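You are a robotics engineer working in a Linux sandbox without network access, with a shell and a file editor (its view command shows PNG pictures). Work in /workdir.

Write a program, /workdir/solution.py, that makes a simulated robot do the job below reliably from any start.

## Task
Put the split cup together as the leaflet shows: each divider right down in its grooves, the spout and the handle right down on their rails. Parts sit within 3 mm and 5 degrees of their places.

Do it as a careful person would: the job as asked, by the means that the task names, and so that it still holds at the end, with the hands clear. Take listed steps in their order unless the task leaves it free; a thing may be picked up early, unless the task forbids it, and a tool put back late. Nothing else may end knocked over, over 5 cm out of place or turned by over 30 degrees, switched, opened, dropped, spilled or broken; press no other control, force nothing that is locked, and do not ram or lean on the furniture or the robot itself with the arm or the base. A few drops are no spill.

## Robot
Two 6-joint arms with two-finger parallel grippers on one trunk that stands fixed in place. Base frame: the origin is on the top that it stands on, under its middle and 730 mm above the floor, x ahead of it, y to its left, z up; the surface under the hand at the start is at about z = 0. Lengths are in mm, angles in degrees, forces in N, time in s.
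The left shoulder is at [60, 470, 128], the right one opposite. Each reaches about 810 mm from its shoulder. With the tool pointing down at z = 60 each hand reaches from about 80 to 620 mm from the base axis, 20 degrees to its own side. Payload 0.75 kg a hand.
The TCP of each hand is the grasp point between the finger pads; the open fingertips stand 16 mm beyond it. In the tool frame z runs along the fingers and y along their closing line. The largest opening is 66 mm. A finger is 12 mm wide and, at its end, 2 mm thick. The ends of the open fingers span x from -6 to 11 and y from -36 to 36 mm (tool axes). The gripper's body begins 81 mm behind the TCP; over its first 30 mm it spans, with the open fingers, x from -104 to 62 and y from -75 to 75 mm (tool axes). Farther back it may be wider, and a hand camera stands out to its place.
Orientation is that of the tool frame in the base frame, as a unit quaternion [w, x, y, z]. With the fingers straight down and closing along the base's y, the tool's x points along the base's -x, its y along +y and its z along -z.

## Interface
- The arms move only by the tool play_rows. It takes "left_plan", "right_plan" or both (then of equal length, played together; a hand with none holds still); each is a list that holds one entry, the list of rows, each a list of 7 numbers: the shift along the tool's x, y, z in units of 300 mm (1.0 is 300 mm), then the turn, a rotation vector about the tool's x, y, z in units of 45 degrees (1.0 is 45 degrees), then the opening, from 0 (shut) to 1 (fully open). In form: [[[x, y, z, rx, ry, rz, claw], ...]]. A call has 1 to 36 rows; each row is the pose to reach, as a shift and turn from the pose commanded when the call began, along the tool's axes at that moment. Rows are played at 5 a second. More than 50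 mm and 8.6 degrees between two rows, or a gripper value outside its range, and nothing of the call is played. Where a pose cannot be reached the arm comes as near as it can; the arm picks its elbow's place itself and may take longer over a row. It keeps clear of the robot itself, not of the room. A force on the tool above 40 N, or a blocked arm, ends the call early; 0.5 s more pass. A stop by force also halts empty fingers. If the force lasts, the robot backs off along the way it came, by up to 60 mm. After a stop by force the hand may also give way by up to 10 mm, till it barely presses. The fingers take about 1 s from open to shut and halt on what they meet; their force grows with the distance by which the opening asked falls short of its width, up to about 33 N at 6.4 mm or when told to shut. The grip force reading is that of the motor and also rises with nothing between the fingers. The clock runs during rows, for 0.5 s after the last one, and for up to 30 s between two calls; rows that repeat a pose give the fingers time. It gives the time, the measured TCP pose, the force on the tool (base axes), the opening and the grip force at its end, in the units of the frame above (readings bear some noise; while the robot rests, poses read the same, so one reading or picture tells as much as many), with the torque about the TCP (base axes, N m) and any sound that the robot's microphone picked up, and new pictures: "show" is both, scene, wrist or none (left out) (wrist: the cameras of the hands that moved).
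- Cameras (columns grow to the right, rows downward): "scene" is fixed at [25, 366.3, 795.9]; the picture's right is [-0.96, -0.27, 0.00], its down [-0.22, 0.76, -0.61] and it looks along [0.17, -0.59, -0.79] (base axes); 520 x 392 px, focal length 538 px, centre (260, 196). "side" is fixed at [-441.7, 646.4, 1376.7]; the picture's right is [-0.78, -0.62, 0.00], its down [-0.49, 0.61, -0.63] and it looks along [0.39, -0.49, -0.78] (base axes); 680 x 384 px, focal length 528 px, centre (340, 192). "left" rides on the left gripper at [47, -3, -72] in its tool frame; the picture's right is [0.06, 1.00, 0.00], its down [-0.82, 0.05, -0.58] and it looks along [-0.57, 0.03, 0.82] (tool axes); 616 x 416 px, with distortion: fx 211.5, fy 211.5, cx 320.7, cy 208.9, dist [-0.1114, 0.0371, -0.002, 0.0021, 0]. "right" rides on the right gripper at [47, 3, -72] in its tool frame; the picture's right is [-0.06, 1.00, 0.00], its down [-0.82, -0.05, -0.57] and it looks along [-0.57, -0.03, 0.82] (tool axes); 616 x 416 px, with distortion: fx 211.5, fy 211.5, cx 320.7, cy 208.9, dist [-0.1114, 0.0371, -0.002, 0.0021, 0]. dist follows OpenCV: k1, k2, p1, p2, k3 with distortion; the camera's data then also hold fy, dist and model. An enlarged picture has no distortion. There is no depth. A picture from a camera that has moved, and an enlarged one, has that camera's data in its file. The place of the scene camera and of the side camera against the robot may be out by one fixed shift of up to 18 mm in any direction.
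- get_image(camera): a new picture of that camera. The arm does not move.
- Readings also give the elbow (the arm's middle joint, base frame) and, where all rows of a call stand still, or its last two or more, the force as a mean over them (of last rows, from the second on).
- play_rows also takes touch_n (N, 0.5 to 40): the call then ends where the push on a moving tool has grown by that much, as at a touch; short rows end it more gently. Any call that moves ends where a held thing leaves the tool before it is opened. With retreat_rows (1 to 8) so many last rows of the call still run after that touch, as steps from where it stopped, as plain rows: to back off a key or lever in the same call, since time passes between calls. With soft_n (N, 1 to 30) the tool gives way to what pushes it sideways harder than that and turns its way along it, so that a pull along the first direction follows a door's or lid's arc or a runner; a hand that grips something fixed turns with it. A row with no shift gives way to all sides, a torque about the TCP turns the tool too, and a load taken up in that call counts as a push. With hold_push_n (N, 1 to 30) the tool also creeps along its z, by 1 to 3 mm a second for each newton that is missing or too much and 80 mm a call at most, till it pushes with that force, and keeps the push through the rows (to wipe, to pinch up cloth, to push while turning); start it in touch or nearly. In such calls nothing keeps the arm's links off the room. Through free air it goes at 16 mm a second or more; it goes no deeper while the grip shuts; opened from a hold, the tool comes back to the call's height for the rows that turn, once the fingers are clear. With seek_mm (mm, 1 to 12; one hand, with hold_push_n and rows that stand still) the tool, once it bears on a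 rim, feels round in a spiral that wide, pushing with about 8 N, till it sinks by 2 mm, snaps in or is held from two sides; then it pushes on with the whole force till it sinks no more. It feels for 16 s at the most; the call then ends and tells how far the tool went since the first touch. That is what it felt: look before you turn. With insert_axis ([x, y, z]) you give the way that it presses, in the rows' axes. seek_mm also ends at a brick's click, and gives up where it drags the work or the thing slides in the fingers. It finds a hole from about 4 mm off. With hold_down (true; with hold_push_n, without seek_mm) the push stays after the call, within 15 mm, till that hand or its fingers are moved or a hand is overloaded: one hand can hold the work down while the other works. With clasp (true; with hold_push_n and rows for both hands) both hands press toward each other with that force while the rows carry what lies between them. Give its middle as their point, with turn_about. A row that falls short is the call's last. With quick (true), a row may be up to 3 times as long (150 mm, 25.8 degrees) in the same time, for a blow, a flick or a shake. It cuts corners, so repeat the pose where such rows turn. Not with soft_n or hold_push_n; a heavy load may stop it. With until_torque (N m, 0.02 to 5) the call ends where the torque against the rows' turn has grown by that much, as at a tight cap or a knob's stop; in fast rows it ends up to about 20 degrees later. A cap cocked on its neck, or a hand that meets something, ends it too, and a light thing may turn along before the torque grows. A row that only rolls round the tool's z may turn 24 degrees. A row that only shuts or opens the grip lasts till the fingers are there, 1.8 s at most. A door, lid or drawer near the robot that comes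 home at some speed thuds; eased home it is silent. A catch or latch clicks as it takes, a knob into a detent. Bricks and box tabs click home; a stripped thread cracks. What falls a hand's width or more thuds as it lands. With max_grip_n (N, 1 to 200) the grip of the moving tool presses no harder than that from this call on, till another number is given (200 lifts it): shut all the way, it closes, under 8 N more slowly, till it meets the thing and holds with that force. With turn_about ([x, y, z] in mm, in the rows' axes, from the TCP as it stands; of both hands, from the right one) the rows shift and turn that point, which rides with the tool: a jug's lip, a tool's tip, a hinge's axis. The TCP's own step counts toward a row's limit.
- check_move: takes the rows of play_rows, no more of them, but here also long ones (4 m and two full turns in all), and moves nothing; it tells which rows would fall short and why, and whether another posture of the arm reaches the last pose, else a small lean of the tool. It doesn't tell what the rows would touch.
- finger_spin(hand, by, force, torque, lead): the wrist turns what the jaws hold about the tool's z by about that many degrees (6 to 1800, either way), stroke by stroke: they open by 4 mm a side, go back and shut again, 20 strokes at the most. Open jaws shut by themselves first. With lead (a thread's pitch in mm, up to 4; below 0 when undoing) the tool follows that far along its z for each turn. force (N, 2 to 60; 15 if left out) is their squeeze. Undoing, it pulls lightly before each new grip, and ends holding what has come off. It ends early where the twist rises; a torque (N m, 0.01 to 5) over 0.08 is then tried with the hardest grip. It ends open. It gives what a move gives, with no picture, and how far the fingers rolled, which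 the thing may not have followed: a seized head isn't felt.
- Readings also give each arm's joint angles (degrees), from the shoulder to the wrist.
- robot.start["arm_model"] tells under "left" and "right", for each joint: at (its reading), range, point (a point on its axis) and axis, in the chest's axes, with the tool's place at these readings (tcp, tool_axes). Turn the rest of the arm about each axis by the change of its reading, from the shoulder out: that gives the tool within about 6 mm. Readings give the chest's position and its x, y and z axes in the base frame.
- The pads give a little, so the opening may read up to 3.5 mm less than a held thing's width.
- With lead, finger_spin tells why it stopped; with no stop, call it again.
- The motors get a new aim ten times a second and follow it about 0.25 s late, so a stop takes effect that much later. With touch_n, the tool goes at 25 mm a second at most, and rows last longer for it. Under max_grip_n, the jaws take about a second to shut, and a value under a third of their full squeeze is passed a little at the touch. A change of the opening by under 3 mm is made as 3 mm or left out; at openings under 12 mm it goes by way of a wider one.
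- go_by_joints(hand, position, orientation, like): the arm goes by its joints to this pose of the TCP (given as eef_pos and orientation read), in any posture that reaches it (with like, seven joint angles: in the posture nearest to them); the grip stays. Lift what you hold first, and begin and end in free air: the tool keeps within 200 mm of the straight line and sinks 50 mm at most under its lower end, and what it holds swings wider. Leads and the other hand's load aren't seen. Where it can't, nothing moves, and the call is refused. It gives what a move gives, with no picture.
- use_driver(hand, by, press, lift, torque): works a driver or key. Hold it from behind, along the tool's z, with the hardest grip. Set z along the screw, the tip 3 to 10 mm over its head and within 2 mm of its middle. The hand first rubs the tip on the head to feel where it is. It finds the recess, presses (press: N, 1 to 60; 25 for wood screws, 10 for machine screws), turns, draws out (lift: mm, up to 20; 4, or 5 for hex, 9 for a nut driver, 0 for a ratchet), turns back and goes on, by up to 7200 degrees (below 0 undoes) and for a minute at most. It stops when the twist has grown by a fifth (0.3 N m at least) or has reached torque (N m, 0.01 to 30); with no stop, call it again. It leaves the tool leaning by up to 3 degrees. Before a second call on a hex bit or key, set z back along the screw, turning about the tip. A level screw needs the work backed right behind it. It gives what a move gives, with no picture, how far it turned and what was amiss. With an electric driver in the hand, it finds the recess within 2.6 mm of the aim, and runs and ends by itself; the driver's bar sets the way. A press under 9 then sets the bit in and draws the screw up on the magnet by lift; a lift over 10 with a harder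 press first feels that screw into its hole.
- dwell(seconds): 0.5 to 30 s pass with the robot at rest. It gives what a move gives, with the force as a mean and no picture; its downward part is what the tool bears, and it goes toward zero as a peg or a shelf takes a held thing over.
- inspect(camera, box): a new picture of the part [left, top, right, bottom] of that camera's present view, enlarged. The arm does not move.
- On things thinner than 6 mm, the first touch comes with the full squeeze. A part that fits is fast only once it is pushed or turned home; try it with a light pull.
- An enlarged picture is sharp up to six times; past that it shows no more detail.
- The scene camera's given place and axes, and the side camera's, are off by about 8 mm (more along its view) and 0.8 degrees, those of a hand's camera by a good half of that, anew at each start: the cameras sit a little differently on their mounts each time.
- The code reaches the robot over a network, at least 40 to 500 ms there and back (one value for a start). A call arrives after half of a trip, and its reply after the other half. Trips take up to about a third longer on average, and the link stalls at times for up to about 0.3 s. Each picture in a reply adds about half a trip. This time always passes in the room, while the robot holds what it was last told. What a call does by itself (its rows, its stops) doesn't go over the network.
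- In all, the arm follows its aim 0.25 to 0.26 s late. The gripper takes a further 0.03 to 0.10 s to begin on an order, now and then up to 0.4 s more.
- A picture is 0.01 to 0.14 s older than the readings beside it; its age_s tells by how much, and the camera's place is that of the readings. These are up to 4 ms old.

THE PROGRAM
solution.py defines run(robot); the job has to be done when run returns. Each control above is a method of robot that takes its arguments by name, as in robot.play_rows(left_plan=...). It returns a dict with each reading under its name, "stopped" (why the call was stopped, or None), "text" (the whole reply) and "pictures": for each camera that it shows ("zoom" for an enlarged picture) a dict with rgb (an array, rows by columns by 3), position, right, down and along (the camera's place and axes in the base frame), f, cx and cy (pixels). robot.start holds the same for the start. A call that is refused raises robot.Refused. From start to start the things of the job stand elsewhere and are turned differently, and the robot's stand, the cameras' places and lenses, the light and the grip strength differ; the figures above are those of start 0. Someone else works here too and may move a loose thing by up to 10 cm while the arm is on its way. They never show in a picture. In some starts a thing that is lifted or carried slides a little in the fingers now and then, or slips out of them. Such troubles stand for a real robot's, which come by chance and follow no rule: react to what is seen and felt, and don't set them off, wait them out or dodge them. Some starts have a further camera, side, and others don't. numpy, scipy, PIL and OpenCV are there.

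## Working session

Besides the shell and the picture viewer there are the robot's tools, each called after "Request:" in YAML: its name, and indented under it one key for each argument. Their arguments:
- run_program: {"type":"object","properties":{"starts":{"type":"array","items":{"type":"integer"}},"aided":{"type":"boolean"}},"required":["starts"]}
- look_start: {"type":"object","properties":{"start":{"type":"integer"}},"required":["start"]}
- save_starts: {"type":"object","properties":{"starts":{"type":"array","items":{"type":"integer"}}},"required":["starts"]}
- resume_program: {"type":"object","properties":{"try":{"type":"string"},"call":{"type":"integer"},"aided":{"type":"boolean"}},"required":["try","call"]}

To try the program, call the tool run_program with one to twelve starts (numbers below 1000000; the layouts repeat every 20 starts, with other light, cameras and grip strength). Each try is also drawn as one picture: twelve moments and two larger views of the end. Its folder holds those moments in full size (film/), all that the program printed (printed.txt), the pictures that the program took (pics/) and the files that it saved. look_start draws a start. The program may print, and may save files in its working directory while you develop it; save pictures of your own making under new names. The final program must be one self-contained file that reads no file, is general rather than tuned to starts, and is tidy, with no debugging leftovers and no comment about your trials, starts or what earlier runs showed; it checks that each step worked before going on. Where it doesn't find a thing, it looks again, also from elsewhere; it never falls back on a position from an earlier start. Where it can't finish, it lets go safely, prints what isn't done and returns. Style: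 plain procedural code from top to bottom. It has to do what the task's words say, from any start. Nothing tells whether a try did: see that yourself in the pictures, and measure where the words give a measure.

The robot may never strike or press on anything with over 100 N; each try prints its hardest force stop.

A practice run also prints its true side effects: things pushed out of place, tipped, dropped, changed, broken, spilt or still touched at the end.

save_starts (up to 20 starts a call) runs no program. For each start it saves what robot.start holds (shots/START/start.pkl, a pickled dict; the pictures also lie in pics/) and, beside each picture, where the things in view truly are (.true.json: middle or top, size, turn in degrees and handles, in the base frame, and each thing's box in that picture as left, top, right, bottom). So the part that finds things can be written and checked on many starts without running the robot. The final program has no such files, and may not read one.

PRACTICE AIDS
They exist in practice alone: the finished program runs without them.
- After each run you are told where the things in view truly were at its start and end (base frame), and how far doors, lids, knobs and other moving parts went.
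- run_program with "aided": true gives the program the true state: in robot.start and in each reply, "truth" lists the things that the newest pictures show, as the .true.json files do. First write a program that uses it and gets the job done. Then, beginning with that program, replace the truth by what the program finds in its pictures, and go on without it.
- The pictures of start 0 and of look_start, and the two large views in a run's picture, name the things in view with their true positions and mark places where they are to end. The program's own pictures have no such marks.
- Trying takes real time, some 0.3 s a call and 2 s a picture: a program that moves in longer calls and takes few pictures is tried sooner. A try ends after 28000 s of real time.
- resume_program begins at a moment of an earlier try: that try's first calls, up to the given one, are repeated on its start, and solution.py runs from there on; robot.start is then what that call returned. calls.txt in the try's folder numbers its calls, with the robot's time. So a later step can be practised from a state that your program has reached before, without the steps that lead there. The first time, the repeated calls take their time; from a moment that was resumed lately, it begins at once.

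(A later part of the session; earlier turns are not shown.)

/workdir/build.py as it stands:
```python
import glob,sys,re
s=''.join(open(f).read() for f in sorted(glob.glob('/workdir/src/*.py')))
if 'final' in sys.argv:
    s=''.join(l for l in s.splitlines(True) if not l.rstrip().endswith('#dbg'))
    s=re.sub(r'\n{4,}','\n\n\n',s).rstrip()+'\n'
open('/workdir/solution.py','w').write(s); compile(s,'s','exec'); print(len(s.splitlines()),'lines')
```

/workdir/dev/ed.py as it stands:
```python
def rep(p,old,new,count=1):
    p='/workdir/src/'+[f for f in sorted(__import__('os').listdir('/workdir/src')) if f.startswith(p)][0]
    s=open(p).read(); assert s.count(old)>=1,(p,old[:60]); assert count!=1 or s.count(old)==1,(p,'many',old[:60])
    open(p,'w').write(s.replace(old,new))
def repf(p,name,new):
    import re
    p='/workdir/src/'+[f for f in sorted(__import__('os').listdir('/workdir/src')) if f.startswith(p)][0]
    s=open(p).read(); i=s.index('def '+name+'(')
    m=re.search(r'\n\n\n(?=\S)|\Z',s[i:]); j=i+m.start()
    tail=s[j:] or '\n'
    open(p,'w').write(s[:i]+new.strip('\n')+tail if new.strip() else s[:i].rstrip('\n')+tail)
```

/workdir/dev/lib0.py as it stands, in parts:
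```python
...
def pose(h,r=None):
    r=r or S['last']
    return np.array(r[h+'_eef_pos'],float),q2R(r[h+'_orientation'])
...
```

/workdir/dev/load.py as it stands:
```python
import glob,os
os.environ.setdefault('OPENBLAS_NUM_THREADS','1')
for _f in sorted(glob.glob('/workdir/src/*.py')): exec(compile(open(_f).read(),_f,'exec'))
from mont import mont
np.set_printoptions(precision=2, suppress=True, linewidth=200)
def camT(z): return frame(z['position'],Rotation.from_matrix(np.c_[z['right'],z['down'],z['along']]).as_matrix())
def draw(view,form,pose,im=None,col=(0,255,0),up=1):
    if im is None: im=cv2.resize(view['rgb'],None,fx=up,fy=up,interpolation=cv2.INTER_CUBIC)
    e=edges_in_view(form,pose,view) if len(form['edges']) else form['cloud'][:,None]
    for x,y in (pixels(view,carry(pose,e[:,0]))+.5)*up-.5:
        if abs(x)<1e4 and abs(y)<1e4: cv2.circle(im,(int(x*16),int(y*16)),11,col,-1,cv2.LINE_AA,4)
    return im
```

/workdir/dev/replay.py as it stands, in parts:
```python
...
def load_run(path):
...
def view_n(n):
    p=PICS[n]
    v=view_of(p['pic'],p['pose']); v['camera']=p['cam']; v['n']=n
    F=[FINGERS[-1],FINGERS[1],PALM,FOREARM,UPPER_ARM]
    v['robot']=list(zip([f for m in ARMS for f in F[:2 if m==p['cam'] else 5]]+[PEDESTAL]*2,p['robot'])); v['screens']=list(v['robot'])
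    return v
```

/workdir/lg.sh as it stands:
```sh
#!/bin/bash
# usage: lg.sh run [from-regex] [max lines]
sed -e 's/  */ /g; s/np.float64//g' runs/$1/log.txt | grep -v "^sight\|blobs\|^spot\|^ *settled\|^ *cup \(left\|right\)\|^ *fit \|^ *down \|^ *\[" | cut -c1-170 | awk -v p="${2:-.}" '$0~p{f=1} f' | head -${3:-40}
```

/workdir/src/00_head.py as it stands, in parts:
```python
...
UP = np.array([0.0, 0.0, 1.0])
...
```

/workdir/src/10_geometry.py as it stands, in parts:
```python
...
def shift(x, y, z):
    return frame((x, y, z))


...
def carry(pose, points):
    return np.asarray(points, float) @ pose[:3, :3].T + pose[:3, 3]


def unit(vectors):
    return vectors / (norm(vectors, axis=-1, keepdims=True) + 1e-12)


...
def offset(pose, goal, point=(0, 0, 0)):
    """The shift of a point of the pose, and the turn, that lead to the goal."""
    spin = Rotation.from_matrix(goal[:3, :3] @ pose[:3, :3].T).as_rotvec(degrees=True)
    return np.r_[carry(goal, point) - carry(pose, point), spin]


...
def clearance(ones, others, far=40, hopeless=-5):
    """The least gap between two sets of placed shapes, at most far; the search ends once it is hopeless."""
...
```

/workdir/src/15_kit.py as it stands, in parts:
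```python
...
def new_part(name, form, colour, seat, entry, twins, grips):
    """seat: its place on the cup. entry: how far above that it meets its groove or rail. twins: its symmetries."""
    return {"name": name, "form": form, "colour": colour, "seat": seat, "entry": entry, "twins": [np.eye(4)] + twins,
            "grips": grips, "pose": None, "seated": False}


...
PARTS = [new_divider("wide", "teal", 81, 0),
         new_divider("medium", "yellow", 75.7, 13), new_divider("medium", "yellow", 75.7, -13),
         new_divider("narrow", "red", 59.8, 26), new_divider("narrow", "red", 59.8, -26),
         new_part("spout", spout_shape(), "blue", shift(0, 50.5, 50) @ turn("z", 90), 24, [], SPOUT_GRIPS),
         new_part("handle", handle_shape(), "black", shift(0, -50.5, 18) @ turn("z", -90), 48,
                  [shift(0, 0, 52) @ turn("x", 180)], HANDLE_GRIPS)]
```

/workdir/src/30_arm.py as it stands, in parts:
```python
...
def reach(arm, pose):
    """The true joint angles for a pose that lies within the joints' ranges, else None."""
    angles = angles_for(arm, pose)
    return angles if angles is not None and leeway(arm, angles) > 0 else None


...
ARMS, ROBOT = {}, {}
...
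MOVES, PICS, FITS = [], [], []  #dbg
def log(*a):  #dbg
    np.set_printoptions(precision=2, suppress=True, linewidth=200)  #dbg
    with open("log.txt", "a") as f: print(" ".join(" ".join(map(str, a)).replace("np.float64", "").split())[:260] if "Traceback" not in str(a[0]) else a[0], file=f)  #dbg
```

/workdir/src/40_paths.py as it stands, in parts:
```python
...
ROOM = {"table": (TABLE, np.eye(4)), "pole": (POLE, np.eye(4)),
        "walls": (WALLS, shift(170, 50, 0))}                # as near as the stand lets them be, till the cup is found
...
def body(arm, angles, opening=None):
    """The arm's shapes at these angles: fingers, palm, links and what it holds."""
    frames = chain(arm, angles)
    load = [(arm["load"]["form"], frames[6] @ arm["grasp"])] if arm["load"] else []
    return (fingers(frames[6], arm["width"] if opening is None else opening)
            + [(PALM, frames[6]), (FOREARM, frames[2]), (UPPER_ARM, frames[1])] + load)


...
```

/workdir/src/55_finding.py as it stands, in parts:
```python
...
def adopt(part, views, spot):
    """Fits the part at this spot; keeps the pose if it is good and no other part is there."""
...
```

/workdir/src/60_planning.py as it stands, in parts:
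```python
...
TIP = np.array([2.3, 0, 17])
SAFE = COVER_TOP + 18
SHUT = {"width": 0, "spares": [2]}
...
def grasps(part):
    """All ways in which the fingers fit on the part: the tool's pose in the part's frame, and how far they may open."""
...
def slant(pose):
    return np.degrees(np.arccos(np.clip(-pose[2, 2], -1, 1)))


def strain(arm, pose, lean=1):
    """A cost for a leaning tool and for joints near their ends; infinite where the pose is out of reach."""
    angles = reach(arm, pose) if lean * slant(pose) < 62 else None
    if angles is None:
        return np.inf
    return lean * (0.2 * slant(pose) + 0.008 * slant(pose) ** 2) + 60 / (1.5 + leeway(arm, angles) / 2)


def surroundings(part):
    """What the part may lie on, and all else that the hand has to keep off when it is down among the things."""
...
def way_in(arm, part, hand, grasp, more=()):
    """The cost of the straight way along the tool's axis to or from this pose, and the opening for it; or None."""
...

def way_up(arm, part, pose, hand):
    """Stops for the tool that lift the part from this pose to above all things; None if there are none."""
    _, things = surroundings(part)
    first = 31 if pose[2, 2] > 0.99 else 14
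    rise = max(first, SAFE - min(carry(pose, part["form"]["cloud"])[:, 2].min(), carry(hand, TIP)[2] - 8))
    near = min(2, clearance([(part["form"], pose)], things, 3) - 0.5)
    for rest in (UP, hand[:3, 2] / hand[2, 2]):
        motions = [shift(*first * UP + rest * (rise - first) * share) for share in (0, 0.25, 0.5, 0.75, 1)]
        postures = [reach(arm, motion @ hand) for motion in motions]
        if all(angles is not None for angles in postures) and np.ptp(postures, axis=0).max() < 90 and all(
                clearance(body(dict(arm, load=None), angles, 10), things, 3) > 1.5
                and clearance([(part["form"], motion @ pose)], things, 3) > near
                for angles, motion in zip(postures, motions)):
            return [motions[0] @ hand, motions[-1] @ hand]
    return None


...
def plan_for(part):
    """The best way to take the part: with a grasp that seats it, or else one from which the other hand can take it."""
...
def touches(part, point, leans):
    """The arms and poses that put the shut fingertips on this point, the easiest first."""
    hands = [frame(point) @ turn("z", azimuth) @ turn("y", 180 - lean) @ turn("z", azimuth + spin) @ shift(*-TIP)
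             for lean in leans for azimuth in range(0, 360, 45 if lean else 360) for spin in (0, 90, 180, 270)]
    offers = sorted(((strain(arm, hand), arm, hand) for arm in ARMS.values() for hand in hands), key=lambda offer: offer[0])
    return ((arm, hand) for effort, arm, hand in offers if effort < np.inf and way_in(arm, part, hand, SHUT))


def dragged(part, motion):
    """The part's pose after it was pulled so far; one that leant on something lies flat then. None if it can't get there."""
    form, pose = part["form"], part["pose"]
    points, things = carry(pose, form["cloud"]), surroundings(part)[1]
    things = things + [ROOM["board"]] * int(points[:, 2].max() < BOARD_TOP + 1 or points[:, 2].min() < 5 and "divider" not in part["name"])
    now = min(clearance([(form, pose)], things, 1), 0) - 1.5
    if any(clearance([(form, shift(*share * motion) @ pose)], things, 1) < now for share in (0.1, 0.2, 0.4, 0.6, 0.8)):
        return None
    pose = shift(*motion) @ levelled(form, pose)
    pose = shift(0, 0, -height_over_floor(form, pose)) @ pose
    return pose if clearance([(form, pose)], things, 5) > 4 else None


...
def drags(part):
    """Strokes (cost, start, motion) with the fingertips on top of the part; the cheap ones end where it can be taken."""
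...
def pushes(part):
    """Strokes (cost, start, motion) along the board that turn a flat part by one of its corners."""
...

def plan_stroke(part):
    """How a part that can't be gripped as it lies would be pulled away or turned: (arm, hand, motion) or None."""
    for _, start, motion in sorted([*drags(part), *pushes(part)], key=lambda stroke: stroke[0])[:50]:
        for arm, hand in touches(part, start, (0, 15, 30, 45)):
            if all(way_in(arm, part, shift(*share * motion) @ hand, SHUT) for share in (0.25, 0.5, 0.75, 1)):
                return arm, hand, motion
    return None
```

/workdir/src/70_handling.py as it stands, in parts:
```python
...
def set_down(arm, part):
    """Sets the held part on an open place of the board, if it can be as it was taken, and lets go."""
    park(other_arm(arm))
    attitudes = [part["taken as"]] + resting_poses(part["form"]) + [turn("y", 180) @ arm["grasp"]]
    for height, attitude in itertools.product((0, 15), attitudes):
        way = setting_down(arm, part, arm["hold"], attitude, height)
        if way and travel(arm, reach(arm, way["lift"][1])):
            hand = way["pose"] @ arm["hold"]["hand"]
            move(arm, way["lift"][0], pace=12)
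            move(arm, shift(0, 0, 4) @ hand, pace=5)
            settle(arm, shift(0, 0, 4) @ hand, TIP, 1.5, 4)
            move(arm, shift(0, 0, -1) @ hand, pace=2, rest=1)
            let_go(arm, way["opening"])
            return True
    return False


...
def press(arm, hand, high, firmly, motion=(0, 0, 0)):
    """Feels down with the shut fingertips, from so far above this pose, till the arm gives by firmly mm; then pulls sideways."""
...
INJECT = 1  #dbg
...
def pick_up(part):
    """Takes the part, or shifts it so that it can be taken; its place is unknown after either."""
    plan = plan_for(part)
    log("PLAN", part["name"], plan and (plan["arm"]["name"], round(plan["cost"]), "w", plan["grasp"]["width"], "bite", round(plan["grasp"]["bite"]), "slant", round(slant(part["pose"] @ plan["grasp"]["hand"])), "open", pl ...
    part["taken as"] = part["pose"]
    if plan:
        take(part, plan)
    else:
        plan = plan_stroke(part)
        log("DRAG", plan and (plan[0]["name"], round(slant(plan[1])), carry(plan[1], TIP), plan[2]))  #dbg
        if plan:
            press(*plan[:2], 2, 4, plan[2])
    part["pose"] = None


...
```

```bash
cd /workdir && ./lg.sh 018_start50 "INJECT narrow" 60; ls runs/018_start50
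```

```text
INJECT narrow divider [ 25.88 164.43 158.36]
nothing in the fingers 0.0
found narrow divider [115, 116] 0.9 [ 277.38 -236.49 55.89] 89.9 [ 0. -0. 1.] 9.4
found narrow divider [117, 118] 0.77 [352.02 138.4 40.72] -21.3 [ 1. -0. 0.] 10.8
found spout [119, 120] 0.85 [497.29 -21.78 9.38] 67.7 [-0.36 0.91 0.18] -1.9
found handle [121, 122] 0.86 [ 441.04 -204.12 38.05] -61.3 [ 0. 0. -1.] 12.5
PLAN narrow divider ('right', 93, 'w', (3.0), 'bite', 10, 'slant', 0, 'open', (21.0), 'arm') t 753.5 cpu 141
before grasp [ 0.2 -0.46 0.04 0. -0.03 0.36]
grasp miss [ 0.07 -0.54 0.27 -0.17 0.12 -0.02] width 2.0 of 3.0 [0. 0.9 4. ]
NEXT right {'cost': 56, 'short': 5, 'opening': 9} t 803.4
in hand 0.84 [-0.45 0.17 -5.02 -0.74 -0.24 0.99]
in hand 0.94 [ 0.02 1.01 0.64 0.67 0.22 -0.36]
not settled [-0.14 -1.69 -0.96 -0.29 0.15 0.04]
entered 71.1 [ 0.56 -0.52 -71.13 0.74 -0.56 -0.19] [-2. -3.7 -0.8]
sits narrow divider 0.93 [ 0.3 -0.25 -0.21 0.21 0.05 -0.06]
PLAN narrow divider None t 888.7 cpu 162
DRAG ('left', 0, array([352.02, 138.4 , 71.8 ]), array([-34.47, -28.93, 0. ]))
pressed [-2.58 0.9 2.37 0.51 0.64 0.08] 5.632928490909251 [ 2.5 -1.2 13. ]
pulled [ 1.17 -0.88 9.3 -0.43 -0.39 -0.08] [-3.5 6.4 0.4]
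found narrow divider [134, 135] 0.77 [352.21 133.71 40.28] 170.8 [-1. 0. 0.] 10.4
PLAN narrow divider None t 948.2 cpu 183
DRAG ('left', 0, array([352.21, 133.71, 71.8 ]), array([-42.29, -15.39, 0. ]))
pressed [-0.91 0.91 2.39 0.34 0.26 -0.03] 5.6129348315215 [ 1.1 -1. 12. ]
pulled [-0.75 -0.8 9.15 -0.17 0.06 0.34] [ 6.9 -8.4 -0.3]
found narrow divider [140, 141] 0.78 [352.28 132.98 40.02] -20.5 [ 1. -0. 0.] 10.1
PLAN narrow divider None t 1008.3 cpu 200
DRAG ('left', 0, array([352.28, 132.98, 71.8 ]), array([ 34.47, -28.93, 0. ]))
pressed [-0.63 1.08 2.29 0.33 0.24 0.17] 5.712394467009219 [-3.6 2.7 8.5]
pulled [ 1.02 -0.39 8.32 -0.21 -0.11 0.2 ] [-8.3 8.1 -0.9]
found narrow divider [146, 147] 0.79 [351.86 130.63 40.14] -125.5 [1. 0. 0.] 10.2
PLAN narrow divider None t 1066.3 cpu 218
DRAG ('left', 0, array([351.86, 130.63, 71.8 ]), array([ 34.47, -28.93, 0. ]))
pressed [-2.18 0.19 2.38 0.33 0.49 -0.16] 5.623889745330445 [ 4. -2.4 10.9]
pulled [ 1.48 -0.25 8.32 -0.29 -0.33 0.1 ] [-7.9 9.2 -0.3]
found narrow divider [152, 153] 0.79 [351.46 129.15 40.01] -25.4 [ 1. -0. 0.] 10.0
PLAN narrow divider None t 1124.2 cpu 237
DRAG ('left', 0, array([351.46, 129.15, 71.8 ]), array([-45., 0., 0.]))
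pressed [-2.15 0.41 2.1 0.48 0.63 -0.07] 5.903348011947557 [ 0.9 0.7 10.3]
pulled [ 1.37 -0.45 8.73 -0.04 -0.2 0.25] [ 5.6 -6.6 -1.7]
found narrow divider [158, 159] 0.76 [352.66 128.29 40.2 ] -90.2 [1. 0. 0.] 10.2
PLAN narrow divider None t 1182.3 cpu 258
DRAG ('left', 0, array([352.66, 128.29, 71.8 ]), array([-34.47, -28.93, 0. ]))
pressed [-0.59 0.46 2.28 0.45 0.35 -0.13] 5.723144003194292 [ 0.2 0.7 10.7]
pulled [-0.18 0.27 7.13 0.17 0.17 0.35] [-2.9 6.7 0.1]
found narrow divider [164, 165] 0.76 [352.68 124.46 38.43] 83.8 [ 1. -0. -0.02] 8.0
PLAN narrow divider None t 1241.8 cpu 275
DRAG ('left', 0, array([352.68, 124.46, 71.8 ]), array([ 34.47, -28.93, 0. ]))
pressed [-0.75 1.33 2.49 0.29 0.43 0.19] 5.50606620893673 [ 2.1 -2.8 12.7]
pulled [ 0.77 -0.71 7.77 0.07 -0.01 0. ] [-7.4 8.6 -0.8]
found narrow divider [170, 171] 0.8 [351.52 121.49 39.11] -67.0 [ 1. -0. 0.] 9.1
PLAN narrow divider None t 1300.1 cpu 293
DRAG ('left', 0, array([351.52, 121.49, 71.8 ]), array([-34.47, -28.93, 0. ]))
pressed [-2.24 0.73 2.31 0.41 0.54 -0.14] 5.693940164653867 [ 1.9 -2.2 11.7]
pulled [-0.98 0.73 7.01 0.24 0.13 0.25] [-2.6 6. -0.3]
found narrow divider [176, 177] 0.76 [352.58 115.63 40.1 ] -37.2 [ 1. -0. 0.] 10.1
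PLAN narrow divider None t 1356.7 cpu 314
DRAG ('left', 0, array([352.58, 115.63, 71.8 ]), array([ 34.47, -28.93, 0. ]))
pressed [-0.53 -0.25 2.28 0. 0.17 -0.1 ] 5.7197788823490185 [ 1.4 -0.6 12.2]
pulled [ 1.31 0.26 7.06 0.06 -0.01 0.2 ] [-7.8 8.7 -0.8]
found narrow divider [182, 183] 0.81 [351.45 113.06 40.03] -10.0 [ 1. -0. 0.] 10.1
calls.txt
film
film.png
log.pkl
log.txt
pics
printed.txt
solution.py
```

```bash
cd /workdir && grep -n "INJECT\|DRAG\|pulled\|pressed\|found\|PLAN" runs/018_start48/log.txt | sed -e 's/  */ /g; s/np.float64//g' | cut -c1-170 | head -60
```

```text
22:found wide divider [20, 21] 0.9 [212.64 37.07 58.22] 90.6 [ 0. -0. 1.] 11.7
25:found medium divider [22, 23] 0.8 [ 291.33 -307.51 57.25] 90.5 [-0. 0.02 1. ] 10.7
28:found medium divider [24, 25] 0.8 [358.02 113.73 57.68] 90.5 [0.01 0.01 1. ] 11.0
31:found narrow divider [26, 27] 0.9 [ 214.61 -232.87 58.01] 90.5 [ 0. -0. 1.] 11.5
38:found spout [30, 31] 0.77 [400.98 14.23 29.07] -1.6 [0.01 0. 1. ] 8.9
41:found handle [32, 33] 0.88 [ 447.04 -160.9 11.42] 88.4 [-0.1 0.99 0.01] 1.1
46:found narrow divider [34, 35] 0.9 [287.72 112.07 57.91] 90.6 [-0. -0.01 1. ] 11.4
47:PLAN wide divider ('right', 59, 'w', (3.0), 'bite', 13, 'slant', 10, 'open', (21.0), 'arm') t 137.2 cpu 35
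72:INJECT wide divider [ 0.17 0.32 57.3 ]
80:PLAN medium divider ('right', 93, 'w', (3.0), 'bite', 10, 'slant', 0, 'open', (21.0), 'arm') t 256.6 cpu 48
88:INJECT medium divider [ 38.61 -109.6 175.88]
94:found medium divider [49, 50] 0.95 [ 266.67 -207.52 25.64] -89.0 [0. 0.96 0.28] 11.2
97:found medium divider [51, 52] 0.83 [358.06 112.94 57.72] 90.6 [0. 0.01 1. ] 11.1
100:found narrow divider [53, 54] 0.86 [ 213.1 -233.16 57.86] 90.5 [-0. -0.04 1. ] 11.3
109:found handle [59, 60] 0.89 [ 446.25 -160.87 11.7 ] 88.5 [-0.11 0.99 0.01] 1.4
114:found narrow divider [61, 62] 0.91 [287.94 112.3 57.76] 90.5 [ 0. -0. 1.] 11.2
119:found spout [63, 64] 0.94 [401.31 12.47 30.68] -1.5 [0.01 0. 1. ] 10.6
120:PLAN medium divider ('right', 318, 'w', (26.0), 'bite', 3, 'slant', 16, 'open', (44.0), 'meeting') t 364.9 cpu 82
177:PLAN medium divider ('left', 132, 'w', (3.0), 'bite', 11, 'slant', 30, 'open', (21.0), 'arm') t 699.3 cpu 131
185:INJECT medium divider [ 49.64 88.24 166.44]
191:found medium divider [88, 89] 0.9 [295.74 -5.68 19.94] -62.2 [-0. 0.98 0.19] 9.8
194:found narrow divider [90, 91] 0.87 [ 213.29 -233.12 57.25] 90.4 [ 0. -0.05 1. ] 10.7
197:found narrow divider [92, 93] 0.83 [287.36 112.75 57.59] 90.5 [ 0. -0. 1.] 11.0
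201:found spout [94, 95] 0.75 [401.33 13.35 29.07] -1.6 [0.01 0. 1. ] 9.0
204:found handle [96, 97] 0.9 [ 446.7 -161.52 11.25] 88.3 [-0.1 -0.99 -0.01] 1.0
205:PLAN medium divider None t 760.2 cpu 146
206:DRAG ('left', 15, array([295.9 , -5.59, 23.62]), array([ 76.6 , -64.28, 0. ]))
208:pressed [0.16 0.67 0.37 0.24 0.06 0.02] 5.1270851910203135 [-2.3 6. 7.1]
209:pulled [-0.07 -0.31 3.26 0.31 0.03 -0.03] [-11. 17.3 -0.1]
214:found medium divider [102, 103] 0.9 [306.97 -19.26 19.64] -76.7 [0. 0.98 0.18] 9.8
215:PLAN medium divider None t 829.1 cpu 151
216:DRAG ('right', 0, array([307.15, -19.22, 23.34]), array([ 76.6 , -64.28, 0. ]))
218:pressed [ 0.21 0.44 3.85 -0. -0.12 0.14] 4.147727444068138 [-3.4 -4.1 7.7]
219:pulled [ 0.15 -0.41 9.92 -0.21 0.07 -0.09] [ 5.6 8.7 -2.4]
224:found medium divider [108, 109] 0.93 [306.98 -18.69 19.73] -76.7 [0. 0.98 0.18] 9.9
225:PLAN medium divider None t 888.8 cpu 156
226:DRAG ('right', 0, array([307.16, -18.65, 23.31]), array([ 76.6 , -64.28, 0. ]))
228:pressed [-0.03 -0.95 4.4 -0.39 0.31 0.02] 6.095956286518923 [-2.3 -5.2 7.8]
229:pulled [ 1.48 -1.2 10.14 -0.2 0.05 -0. ] [ 5.3 8.9 -1.2]
234:found medium divider [114, 115] 0.91 [306.81 -18.54 19.65] -76.4 [0. 0.98 0.18] 9.8
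235:PLAN medium divider None t 950.5 cpu 161
236:DRAG ('right', 0, array([306.98, -18.49, 23.34]), array([ 76.6 , -64.28, 0. ]))
238:pressed [-0.25 -0.63 4.49 -0.22 0.11 0.01] 6.0142073237494955 [ 0.7 1.4 12.1]
239:pulled [ 0.26 -0.97 11.13 -0.31 0. 0.09] [ 6.7 8.7 -2.9]
244:found medium divider [120, 121] 0.93 [306.83 -18.82 19.79] -76.8 [0. 0.98 0.18] 9.8
245:PLAN medium divider None t 1011.7 cpu 166
246:DRAG ('right', 0, array([307. , -18.78, 23.45]), array([ 76.6 , -64.28, 0. ]))
248:pressed [ 0.14 -0.98 4.63 -0.29 -0.05 -0.3 ] 5.867431188593681 [-0.3 1.3 12.2]
249:pulled [ 1.47 -0.02 12.42 0.1 0.06 0.02] [ 3.2 4.5 -3.2]
254:found medium divider [126, 127] 0.92 [306.93 -18.17 19.66] -76.4 [0. 0.98 0.18] 9.8
255:PLAN medium divider None t 1071.9 cpu 171
256:DRAG ('right', 0, array([307.1 , -18.13, 23.33]), array([ 76.6 , -64.28, 0. ]))
258:pressed [ 0.12 0.24 4.45 0.02 -0.01 -0.09] 6.0475739213533615 [-2.1 -5.5 9.3]
259:pulled [ 0.84 -0.75 11.07 -0.08 -0.06 -0.05] [ 2.5 4.6 -3.5]
264:found medium divider [132, 133] 0.93 [307. -18.33 19.81] -76.7 [0. 0.98 0.18] 10.0
265:PLAN medium divider None t 1132.0 cpu 176
266:DRAG ('right', 0, array([307.17, -18.29, 23.34]), array([ 76.6 , -64.28, 0. ]))
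268:pressed [-1.33 -1.35 4.85 -0.39 0.32 -0.09] 5.650110800134264 [ 2.5 4.4 10.9]
269:pulled [ 0.89 -0.39 10.76 -0.31 -0.24 0.23] [ 4.7 5.8 -3.5]
274:found medium divider [138, 139] 0.92 [306.98 -18.17 19.38] -76.5 [0. 0.98 0.18] 9.6
```

```bash
cd /workdir && ls runs/018_start50/pics | sed -n '112,140p' | tr '\n' ' '; echo; ls runs/018_start48/pics | sed -n '95,115p' | tr '\n' ' '; cat dev/replay.py; cat dev/t1.py
```

```text
1047_zoom.png 1048_zoom.json 1048_zoom.png 1049_zoom.json 1049_zoom.png 1050_zoom.json 1050_zoom.png 1068_zoom.json 1068_zoom.png 1069_zoom.json 1069_zoom.png 1070_zoom.json 1070_zoom.png 1071_zoom.json 1071_zoom.png 1072_zoom.json 1072_zoom.png 1073_zoom.json 1073_zoom.png 107_zoom.json 107_zoom.png 108_zoom.json 108_zoom.png 1090_zoom.json 1090_zoom.png 1091_zoom.json 1091_zoom.png 1092_zoom.json 1092_zoom.png 
1023_zoom.json 1023_zoom.png 102_zoom.json 102_zoom.png 106_zoom.json 106_zoom.png 112_zoom.json 112_zoom.png 136_zoom.json 136_zoom.png 138_zoom.json 138_zoom.png 144_zoom.json 144_zoom.png 147_zoom.json 147_zoom.png 171_zoom.json 171_zoom.png 172_zoom.json 172_zoom.png 173_zoom.json exec(open('dev/load.py').read())
import sys
log=print
def load_run(path):
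    global MOVES,PICS,FITS
    d=pickle.load(open(path+'/log.pkl','rb'))
    MOVES,PICS,FITS=d[0],d[1],d[5]
    ARMS.update(d[2]); ROOM.clear()
    forms={'peg':PEG,'walls':WALLS,'table':TABLE,'pole':POLE,'cup':CUP_OUTSIDE,'board':BOARD,'cover':COVER,'leaflet':LEAFLET}
    for k,(f,p) in d[3].items(): ROOM[k]=(forms.get(k,STAND if k.startswith('stand') else f),p)
    for p,q in zip(PARTS,d[4]): p['pose'],p['seated']=q['pose'],q['seated']
    WHITE.update(d[6])
    for a in ARMS.values():
        if a['load']: a['load']=[p for p in PARTS if p['name']==a['load']['name'] and not p['seated']][0]
def view_n(n):
    p=PICS[n]
    v=view_of(p['pic'],p['pose']); v['camera']=p['cam']; v['n']=n
    F=[FINGERS[-1],FINGERS[1],PALM,FOREARM,UPPER_ARM]
    v['robot']=list(zip([f for m in ARMS for f in F[:2 if m==p['cam'] else 5]]+[PEDESTAL]*2,p['robot'])); v['screens']=list(v['robot'])
    return v
exec(open('dev/replay.py').read())
load_run('runs/017_start41')
part=PARTS[2]; form=part['form']
base=[p for p in resting_poses(form) if p[2,1]>0.9][0]
base=shift(0,0,11)@turn('z',-145-heading(base))@base
for x,y,a in ((224,178,0),(224,178,30),(224,178,60),(224,178,90),(215,175,130)):
    part['pose']=shift(x,y,0)@turn('z',a)@base; t=time.time()
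    pl=plan_for(part)
    p=None if pl else plan_stroke(part)
    print(a,pl and round(pl['cost']), p and (p[0]['name'],round(slant(p[1])),carry(p[1],TIP),p[2],clearance(fingers(p[1],0),[(form,part['pose'])])),round(time.time()-t,1))
```

```bash
cd /workdir && cat src/55_finding.py
```

```text
# ---------------------------------------------------------------- finding the leaflet and the parts

def look_over_all(slant=0):
    """Wide pictures of the whole board by both hands."""
    for arm in ARMS.values():
        side = np.sign(arm["shoulder"][1])
        vantage(arm, carry(cup_pose(), [[50, 60 * side, 115]]), direction(side * (110 + slant) + 35, 70 - abs(slant) / 3), 260, direction(180, 0))
    for arm in ARMS.values():
        sight_cup(arm)
    return [snap(name) for name in ARMS]


def outline(view, pieces):
    """Where these placed shapes lie in the picture."""
    mask = np.zeros(view["rgb"].shape[:2], np.uint8)
    for form, pose in pieces:
        for lump in form["lumps"]:
            points = carry(pose, lump)
            if (points - view["pose"][:3, 3]).dot(view["pose"][:3, 2]).max() > 0:
                cv2.fillConvexPoly(mask, cv2.convexHull((8 * pixels(view, points).clip(-9999, 9999)).astype(np.int32)), 1, shift=3)
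    return mask


def robot_in(view):
    if "robot" not in view["maps"]:
        size = 3 + 2 * int(view["f"] / 70)
        view["maps"]["robot"] = cv2.dilate(outline(view, view["robot"]), np.ones((size, size))) > 0
    return view["maps"]["robot"]


def coloured(view, colour):
    """Where the picture has the colour of a part."""
    if colour not in view["maps"]:
        tone = np.log((cv2.GaussianBlur(view["rgb"].astype(np.float32), (0, 0), 1) + 6) / WHITE[view["camera"]])
        red, blue = tone[..., 0] - tone[..., 1], tone[..., 2] - tone[..., 1]
        if colour == "black":
            mask = (tone.max(2) < -1.15) & (np.hypot(red, blue) < 0.25) & ~robot_in(view)
        else:
            mask = {"teal": (red < -0.18) & (abs(blue) < -0.5 * red), "blue": (blue > 0.24) & (blue > -0.55 * red) & (red < -0.05),
                    "red": (red > 0.42) & (blue > -0.8 * red), "yellow": (blue < -0.48) & (red > 0.08) & (red < -0.5 * blue)}[colour]
        view["maps"][colour] = mask.astype(np.float32)
    return view["maps"][colour]


def find_leaflet(views):
    """The leaflet's pose, by the step from its white margin to what lies round it; None if it isn't seen."""
    slope = unit(np.array([148.0, 0, 258]))
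    inner, outer = (np.array([[0, y, 4] + inset * slope for y in range(-200, 201, 20)]
                             + [[0, side * (210 - inset), 4] + up * slope for side in (-1, 1) for up in range(20, 290, 25)])
                    for inset in (5, -7))

    def scores(poses):
        total = 0
        for view in views:
            spots = [pixels(view, ring @ poses[:, :3, :3].transpose(0, 2, 1) + poses[:, None, :3, 3]) for ring in (inner, outer)]
            blue = np.where(robot_in(view), np.nan, view["tone"][..., 2]).astype(np.float32)
            step = np.clip(read_map(blue, spots[0]) - read_map(blue, spots[1]), -0.1, 0.15)
            total = total + np.nansum(step * within(view, spots[0]) * within(view, spots[1]), 1)
        return total

    grid = np.array([(x, y, 0, 0, 0, angle) for x in range(140, 330, 6) for y in range(-220, 221, 10) for angle in range(-21, 22, 2)])
    poses = shift(*cup_pose()[:2, 3], 0) @ twist(grid, (0, 0, 0))
    for spread in (3, 2, 1):
        best = poses[np.argsort(-scores(poses))[:30]]
        poses = np.concatenate([scatter(pose, spread * SLIDE * [1, 2, 1, 1, 1, 0.4], pose[:3, 3], 60) for pose in best])
    pose, share = refine(LEAFLET, best[0], views, 3 * SLIDE, (3, 3, 2, 2))
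    log("leaflet", best[0][:3, 3], pose[:3, 3], heading(pose), scores(best[:1]), share)  #dbg
    return pose if scores(best[:1])[0] > 2 else None


def spots_of(part, views, count=3):
    """The likeliest places of a thing of the part's colour: where all pictures that show the place have that colour."""
    tall = part["form"]["high"][2]
    grid = np.stack(np.meshgrid(np.arange(-220, 300, 5), np.arange(-400, 400, 5), (8, 20, 35, 0.6 * tall + BOARD_TOP, 105)), -1)
    points = grid.reshape(len(grid), -1, 3) + cup_pose()[:3, 3] * [1, 1, 0]
    votes = []
    for view in views:
        mask = cv2.dilate(coloured(view, part["colour"]), np.ones((3, 3)))
        misleading = [ROOM["leaflet"], ROOM["pole"]] + [ROOM["cup"]] * (part["colour"] == "black")
        alike = [(other["form"], other["pose"]) for other in PARTS if other["colour"] == part["colour"] and other["pose"] is not None]
        mask = mask * (1 - 0.8 * outline(view, misleading)) * (1 - cv2.dilate(outline(view, alike), np.ones((5, 5))))
        blur = 0.3 * part["form"]["radius"] * view["f"] / norm(view["pose"][:3, 3] - cup_pose()[:3, 3])
        spots = pixels(view, points)
        shown = within(view, spots) & (read_map(robot_in(view).astype(np.float32), spots) < 0.5)
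        votes.append(np.where(shown, read_map(cv2.GaussianBlur(mask.astype(np.float32), (0, 0), blur), spots), np.nan).ravel())
    seen = np.isfinite(votes).sum(0)
    scores = np.exp(np.nansum(np.log(np.add(votes, 0.005)), 0) / np.maximum(seen, 1)) * np.array([0, 0.3, 1, 1, 1])[seen]
    points = points.reshape(-1, 3)
    for arm in ARMS.values():
        scores[norm((points - arm["shoulder"])[:, :2], axis=1) < 145] = 0
    if ROOM["leaflet"][0] is LEAFLET:
        local = carry(inv(ROOM["leaflet"][1]), points)
        scores[(local[:, 0] - 0.574 * local[:, 2] > -4) & (abs(local[:, 1]) < 215)] = 0
    best = []
    while len(best) < count and scores.max() > 0.03:
        best.append(points[scores.argmax()])
        log("spot", part["name"], best[-1], round(scores.max(), 2))  #dbg
        scores[norm((points - best[-1])[:, :2], axis=1) < 55] = 0
    return best


def resting_poses(form):
    """The shape on each face that it can lie on, with its middle over the origin."""
    corners = np.concatenate(form["lumps"])
    hull, faces = ConvexHull(corners), []
    for plane in hull.equations:
        face = corners[abs(corners @ plane[:3] + plane[3]) < 0.05]
        if np.linalg.svd(face - face.mean(0), compute_uv=False)[1] > 2 and all(plane[:3] @ other[:3] < 0.999 for other in faces):
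            faces.append(plane)
    poses = [frame(axes=Rotation.align_vectors([-UP], [plane[:3]])[0].as_matrix()) for plane in faces]
    return [shift(*-carry(pose, form["middle"])[:2], -carry(pose, corners)[:, 2].min()) @ pose for pose in poses]


def blob_near(view, part, spot):
    """The patch of the part's colour at about this place, and a small copy of the view that shows it."""
    mask = cv2.morphologyEx(coloured(view, part["colour"]), cv2.MORPH_OPEN, np.ones((3, 3))).astype(np.uint8)
    count, labels, sizes, centres = cv2.connectedComponentsWithStats(mask)
    per_mm = view["f"] / norm(view["pose"][:3, 3] - spot)
    worth = sizes[1:, 4] / per_mm ** 2 * np.exp(-(norm(centres[1:] - pixels(view, spot), axis=1) / per_mm / part["form"]["radius"] / 1.3) ** 2)
    if count < 2 or worth.max() < 30:
        return None
    scale = 1.5 / per_mm
    small = cv2.resize((labels == 1 + worth.argmax()).astype(np.float32), None, fx=scale, fy=scale, interpolation=cv2.INTER_AREA)
    blind = cv2.resize(robot_in(view).astype(np.float32), small.shape[::-1])
    return {"rgb": small, "seen": 1 - blind, "f": view["f"] * scale, "centre": (view["centre"] + 0.5) * scale - 0.5,
            "pose": view["pose"], "middle": centroid(small)}


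def centroid(mask):
    moments = cv2.moments(mask)
    return np.array([moments["m10"], moments["m01"]]) / max(moments["m00"], 1e-6)


def meeting_point(blobs, spots, near):
    """The point that best lies on the rays through these pixels."""
    stiffness, pull = np.diag([1e-4, 1e-4, 1e-2]), near * [1e-4, 1e-4, 1e-2]
    for blob, spot in zip(blobs, spots):
        ray = unit(blob["pose"][:3, :3] @ np.r_[(spot - blob["centre"]) / blob["f"], 1])
        across = np.eye(3) - np.outer(ray, ray)
        stiffness, pull = stiffness + across, pull + across @ blob["pose"][:3, 3]
    return np.linalg.solve(stiffness, pull)


def overlap(form, pose, blobs):
    drawn = [outline(blob, [(form, pose)]) * blob["seen"] for blob in blobs]
    return np.mean([np.minimum(mask, blob["rgb"]).sum() / np.maximum(mask, blob["rgb"]).sum() for mask, blob in zip(drawn, blobs)])


def pose_from_blobs(part, views, spot):
    """Tries the part's outline in many attitudes on the patches of its colour, then fits its edges. Gives (pose, worth)."""
    form = part["form"]
    blobs = list(filter(None, (blob_near(view, part, spot) for view in views)))
    if not blobs:
        return None, 0
    centre = meeting_point(blobs, [blob["middle"] for blob in blobs], spot)

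    def placed(pose):
        pose = shift(*centre - carry(pose, form["middle"])) @ pose
        drawn = [centroid(outline(blob, [(form, pose)])) for blob in blobs]
        pose = shift(*centre - meeting_point(blobs, drawn, centre)) @ pose
        return overlap(form, pose, blobs), pose

    resting = [turn("z", angle) @ pose for pose in resting_poses(form) for angle in range(0, 360, 6)]
    tumbled = [frame(axes=axes) for axes in Rotation.random(1500, random_state=CHANCE).as_matrix()]
    best = None, 0
    for attitudes in (resting, tumbled):
        tried, starts = sorted(map(placed, attitudes), key=lambda result: -result[0]), []
        for _, pose in tried:
            if len(starts) < 12 and all(norm(offset(pose, other @ twin)[3:]) > 10 for other in starts for twin in part["twins"]):
                starts.append(pose)
        for pose in starts:
            pose, share = fit(form, scatter(pose, [3, 3, 4, 3, 3, 3], centre, 200), views, [8, 8, 8, 8, 8, 8], blurs=(8, 4), tries=1)
            worth = (2 * share + overlap(form, pose, blobs)) / 3
            best = max(best, (pose, worth), key=lambda result: result[1])
        log("  blobs", len(blobs), "iou", round(tried[0][0], 2), "worth", round(best[1], 2), "iou", round(overlap(form, best[0], blobs), 2))  #dbg
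        if best[1] > 0.78:
            break
    return best


def look_at(name, part, centre, spare=25):
    """An enlarged picture of the part's surroundings, with all else that is known as screens."""
    view = snap(name, centre, part["form"]["radius"] + spare)
    if view:
        view["screens"] += lying_about(part) + [piece for key, piece in ROOM.items() if key == "cup" or key.startswith("stand")]
    return view


def nearer_arm(spot):
    return min(ARMS.values(), key=lambda arm: norm(arm["shoulder"] - spot))


def look_closely(part, spot):
    """Two pictures of a place from different sides."""
    arm, views = nearer_arm(spot), []
    park(other_arm(arm))
    side = np.sign(arm["shoulder"][1])
    for azimuth, elevation in ((85, 65), (165, 55)):
        if vantage(arm, spot + CHANCE.uniform(-15, 15, (12, 3)) + 10 * UP, direction(side * azimuth, elevation), 250 - spot[2] / 2, but=part):
            views += filter(None, [look_at(arm["name"], part, spot)])
    return views


def levelled(form, pose, most=180):
    """The pose turned so that the part lies on its nearest face, if that takes at most so many degrees."""
    lying = max(resting_poses(form), key=lambda option: option[2, :3] @ pose[2, :3])
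    lean = Rotation.align_vectors([UP], [pose[:3, :3] @ lying[2, :3]])[0].as_rotvec(degrees=True)
    return twist(np.r_[0, 0, 0, lean], carry(pose, form["middle"])) @ pose if norm(lean) < most else pose


def height_over_floor(form, pose):
    """The gap between a placed shape and the board or the table under it."""
    points = carry(pose, form["cloud"])
    over_board = depth_outside(BOARD["planes"], carry(inv(ROOM["board"][1]), points * [1, 1, 0] + BOARD_TOP / 2 * UP)) < -1.5
    return (points[:, 2] - BOARD_TOP * over_board).min()


def rested(form, pose):
    """The pose set level on the board or the table, if it is nearly so; one that leans is only set down on them."""
    pose = levelled(form, pose, 3)
    height = height_over_floor(form, pose)
    return shift(0, 0, -height) @ pose if height < 6 else pose


def occupied(part, pose):
    """Whether another part is known to be at this place."""
    middle = carry(pose, part["form"]["middle"])
    return any(norm(carry(place, form["middle"]) - middle) < 5 for form, place in lying_about(part))


def adopt(part, views, spot):
    """Fits the part at this spot; keeps the pose if it is good and no other part is there."""
    pose, worth = pose_from_blobs(part, views, spot)
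    if worth < (0.66 if part["colour"] == "black" else 0.7):
        return False
    middle, lowest = carry(pose, part["form"]["middle"]), carry(pose, part["form"]["cloud"])[:, 2].min()
    log("found", part["name"], [v["n"] for v in views], round(worth, 2), middle, round(heading(pose), 1), pose[2, :3], round(lowest, 1))  #dbg
    spots = [pixels(view, carry(pose, part["form"]["cloud"])) for view in views]
    shown = max((within(view, at) & (read_map(robot_in(view) * np.float32(1), at[None])[0] < 0.5)).mean() for view, at in zip(views, spots))
    if lowest < -8 or shown < 0.75 or occupied(part, pose):
        return False
    pose = rested(part["form"], pose)
    part["pose"] = max((pose @ twin for twin in part["twins"]), key=lambda option: option[2, 2])
    if "divider" in part["name"] and pose[2, 2] > 0.98 and lowest < BOARD_TOP + 6 and norm(middle[:2] - cup_pose()[:2, 3]) > 60:
        ROOM["stand %d %d" % tuple(middle[:2] / 20)] = STAND, shift(*pose[:2, 3], BOARD_TOP) @ turn("z", heading(pose))
    return True


def find_parts(parts, wide=None):
    """Looks for those parts from above and, where that isn't enough, from close by and from other sides."""
    for part in parts:
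        part["pose"] = None
    for slant in (0, 40, -35) if parts else ():
        wide = wide or look_over_all(slant)
        for closely in (False, True):
            for part in parts:
                for spot in spots_of(part, wide, 3 if closely else 1) if part["pose"] is None else ():
                    views = look_closely(part, spot) if closely else [look_at(name, part, spot) for name in ARMS]
                    views = [view for view in views if view and blob_near(view, part, spot)]
                    if len(views) > 1 - closely and adopt(part, views, spot):
                        break
        if all(part["pose"] is not None for part in parts):
            break
        wide = None
    return all(part["pose"] is not None for part in parts)
```

```bash
cd /workdir && cat > dev/t2.py <<'E'
exec(open('dev/replay.py').read())
from PIL import Image
ims=[]
for run,ns in (('018_start50',(117,118,146)),('018_start48',(88,89,120))):
    load_run('runs/'+run)
    for n in ns:
        ims.append(Image.fromarray(PICS[n]['pic']['rgb']).resize((400,400)))
W=Image.new('RGB',(1200,800))
for i,im in enumerate(ims): W.paste(im,(400*(i%3),400*(i//3)))
W.save('v/f018.png')
E
python dev/t2.py
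```

```text
(no output)
```

View /workdir/v/f018.png

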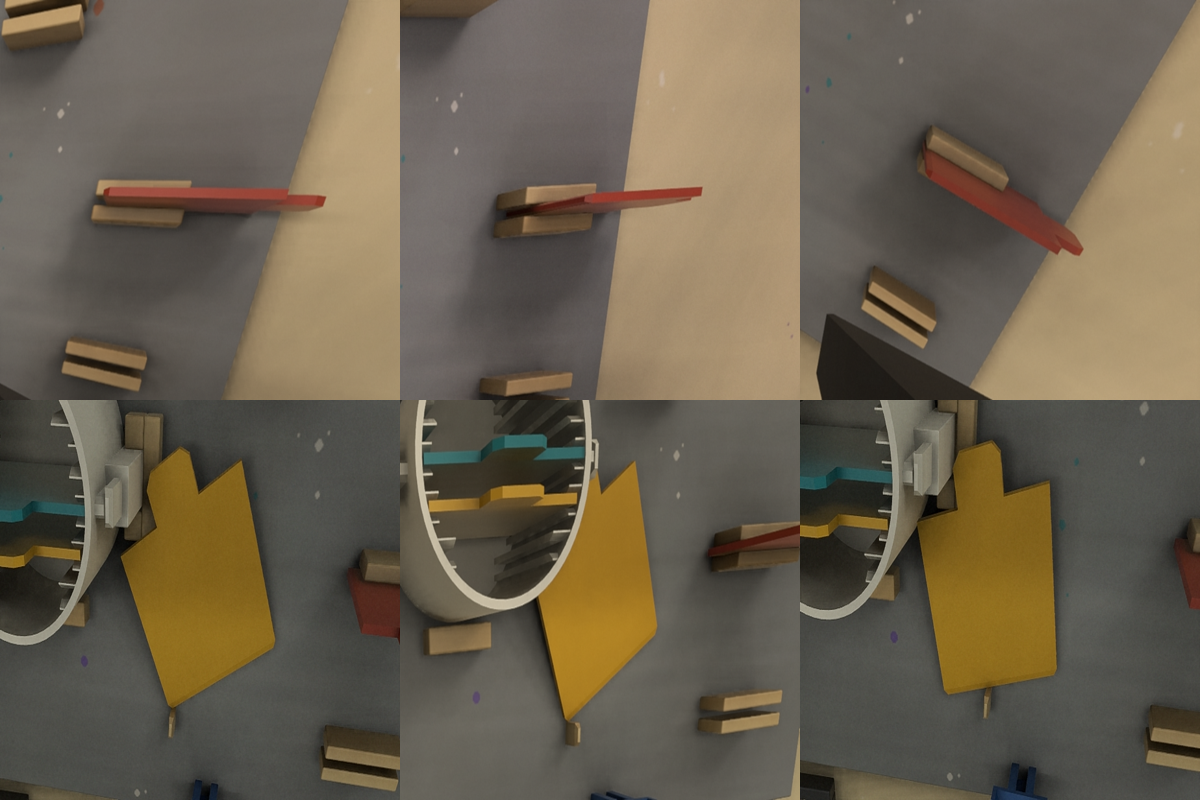

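```bash
cd /workdir && cat dev/why.py; cat > dev/t3.py <<'E'
exec(open('dev/replay.py').read())
import collections
for run,idx in (('018_start50',4),('018_start48',2)):
    load_run('runs/'+run)
    part=PARTS[idx]
    vs={'018_start50':(117,118),'018_start48':(88,89)}[run]
    views=[view_n(n) for n in vs]
    spot={'018_start50':np.array([352,138,40.]),'018_start48':np.array([296,-5,20.])}[run]
    part['pose']=None
    print(adopt(part,views,spot))
    print([k for k in ROOM], part['pose'])
    c=collections.Counter()
    for arm in ARMS.values():
        for g in grasps(part):
            hand=part['pose']@g['hand']
            if strain(arm,hand)==np.inf: c[arm['name'],'strain',slant(hand)<62]+=1; continue
            w=way_in(arm,part,hand,g)
            if not w: c[arm['name'],'way_in']+=1; continue
            if not way_up(arm,part,part['pose'],hand): c[arm['name'],'up']+=1; continue
            c[arm['name'],'ok']+=1
    print(c)
E
python dev/t3.py 2>&1 | cut -c1-250
```

```text
from collections import Counter
def why(p):
    floor,things=surroundings(p); C=Counter()
    for arm in ARMS.values():
        for g in grasps(p):
            hand=p['pose']@g['hand']
            if slant(hand)>62: continue
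            if strain(arm,hand)==np.inf: C[round(g['width']),'reach']+=1; continue
            w=way_in(arm,p,hand,g)
            if not w:
                op=g['width']+g['spares'][-1]
                under=clearance(fingers(hand,op),floor,8); beside=clearance(fingers(hand,op),things,10); B=body(arm,reach(arm,hand))[2:]
                C[round(g['width']),'under' if under<-.3 else 'beside' if beside<1.5 else 'roomfloor' if clearance(B,floor,25)<9 else 'roomleaf' if clearance(B,[ROOM['leaflet']],25)<9 else 'room' if clearance(B,things,25)<9 else 'way']+=1; continue
            C[round(g['width']),'ok' if way_up(arm,p,p['pose'],hand) else 'up']+=1
    return ' '.join(f'{w}{r}:{n}' for (w,r),n in sorted(C.items()))
  blobs 2 iou 0.49 worth 0.74 iou 0.52
  blobs 2 iou 0.46 worth 0.74 iou 0.52
found narrow divider [117, 118] 0.74 [352.2  137.73  43.45] 76.2 [ 1.   -0.   -0.02] 13.0
True
['table', 'pole', 'walls', 'cup', 'board', 'peg', 'cover', 'leaflet', 'stand 13 1', 'stand 17 -15', 'stand 21 5', 'stand 17 5', 'stand 13 -11'] [[  0.     1.    -0.   352.33]
 [ -0.     0.     1.    91.23]
 [  1.     0.     0.    40.9 ]
 [  0.     0.     0.     1.  ]]
Counter({('left', 'strain', np.False_): 898, ('right', 'strain', np.False_): 898, ('right', 'strain', np.True_): 322, ('left', 'up'): 309, ('right', 'way_in'): 90, ('left', 'way_in'): 85, ('left', 'strain', np.True_): 82, ('right', 'up'): 64})
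  blobs 2 iou 0.82 worth 0.81 iou 0.9
found medium divider [88, 89] 0.81 [295.82  -5.94  20.23] -62.3 [0.   0.98 0.19] 10.1
True
['table', 'pole', 'walls', 'cup', 'board', 'peg', 'cover', 'leaflet', 'stand 10 1', 'stand 14 -15', 'stand 17 5', 'stand 10 -11', 'stand 14 5'] [[  0.47   0.16  -0.87 336.28]
 [ -0.89   0.09  -0.46  15.31]
 [  0.     0.98   0.19  12.5 ]
 [  0.     0.     0.     1.  ]]
Counter({('left', 'strain', np.False_): 1232, ('right', 'strain', np.False_): 1232, ('left', 'way_in'): 32, ('right', 'way_in'): 32})
```

```bash
cd /workdir
cat > dev/e_1.py <<'E'
exec(open('dev/ed.py').read())
repf('60','way_up','''def way_up(arm, part, pose, hand):
    """Stops for the tool that lift the part from this pose to above all things; None if there are none."""
    _, things = surroundings(part)
    rise = max(31, SAFE - min(carry(pose, part["form"]["cloud"])[:, 2].min(), carry(hand, TIP)[2] - 8))
    near = min(2, clearance([(part["form"], pose)], things, 3) - 0.5)
    for first, rest in itertools.product((31,) if pose[2, 2] > 0.99 else (14, 31), (UP, hand[:3, 2] / hand[2, 2])):
        motions = [shift(*first * UP + rest * (rise - first) * share) for share in (0, 0.25, 0.5, 0.75, 1)]
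        postures = [reach(arm, motion @ hand) for motion in motions]
        if all(angles is not None for angles in postures) and np.ptp(postures, axis=0).max() < 90 and all(
                clearance(body(dict(arm, load=None), angles, 10), things, 3) > 1.5
                and clearance([(part["form"], motion @ pose)], things, 3) > near
                for angles, motion in zip(postures, motions)):
            return [motions[0] @ hand, motions[-1] @ hand]
    return None
''')
rep('60','''    if any(clearance([(form, shift(*share * motion) @ pose)], things, 1) < now for share in (0.1, 0.2, 0.4, 0.6, 0.8)):''',
'''    if any(clearance([(form, shift(*far * unit(motion)) @ pose)], things, 1) < now for far in np.arange(4, 0.85 * norm(motion), 4)):''')
repf('60','plan_stroke','''def plan_stroke(part):
    """How a part that can't be gripped as it lies would be pulled away or turned: (arm, hand, motion) or None."""
    def cost(stroke):
        return stroke[0] + 80 * sum(unit(stroke[2]) @ unit(motion) > 0.8 for motion in part["vain strokes"])

    for _, start, motion in sorted([*drags(part), *pushes(part)], key=cost)[:50]:
        for arm, hand in touches(part, start, (0, 15, 30, 45)):
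            if all(way_in(arm, part, shift(*share * motion) @ hand, SHUT) for share in (0.25, 0.5, 0.75, 1)):
                return arm, hand, motion
    return None
''')
rep('70','''    part["taken as"] = part["pose"]
''','''    if norm(offset(part["lay at"], part["pose"], part["form"]["middle"])[:3]) > 12:
        part["vain strokes"] = []
    part["lay at"] = part["pose"]
''')
rep('70','''            press(*plan[:2], 2, 4, plan[2])
''','''            press(*plan[:2], 2, 4, plan[2])
            part["vain strokes"].append(plan[2])
''')
rep('70','[part["taken as"]]','[part["lay at"]]')
rep('15','''"grips": grips, "pose": None, "seated": False}''','''"grips": grips, "pose": None, "seated": False, "lay at": np.eye(4), "vain strokes": []}''')
E
python dev/e_1.py && python build.py && cat >> dev/t3.py <<'E'
    t=time.time(); pl=plan_for(part); print('plan',pl and (pl['arm']['name'],round(pl['cost']),pl['then'] and list(pl['then'])), time.time()-t)
    for k in range(0 if pl else 4):
        t=time.time(); p=plan_stroke(part); print(p and (p[0]['name'],round(slant(p[1])),carry(p[1],TIP),p[2]),time.time()-t)
        if p: part['vain strokes'].append(p[2])
E
python dev/t3.py 2>&1 | cut -c1-200 | grep -v "blobs\|^ \[\|^\['table"
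```

```text
1915 lines
found narrow divider [117, 118] 0.74 [352.2  137.73  43.45] 76.2 [ 1.   -0.   -0.02] 13.0
True
Counter({('left', 'strain', np.False_): 898, ('right', 'strain', np.False_): 898, ('right', 'strain', np.True_): 322, ('left', 'ok'): 301, ('right', 'way_in'): 90, ('left', 'way_in'): 85, ('left', 'st
plan ('left', 162, ['cost', 'arm', 'grasp', 'seat', 'short', 'opening']) 1.254155158996582
found medium divider [88, 89] 0.81 [295.82  -5.94  20.23] -62.3 [0.   0.98 0.19] 10.1
True
Counter({('left', 'strain', np.False_): 1232, ('right', 'strain', np.False_): 1232, ('left', 'way_in'): 32, ('right', 'way_in'): 32})
plan None 0.4805586338043213
('right', 0, array([295.99,  -5.85,  23.59]), array([12.5 , 21.65,  0.  ])) 1.607365608215332
('right', 0, array([295.99,  -5.85,  23.59]), array([ 4.34, 24.62,  0.  ])) 1.0219862461090088
('left', 0, array([295.99,  -5.85,  23.59]), array([ 7.81, 44.32,  0.  ])) 1.6306934356689453
('left', 0, array([295.99,  -5.85,  23.59]), array([22.5 , 38.97,  0.  ])) 1.1752967834472656
```

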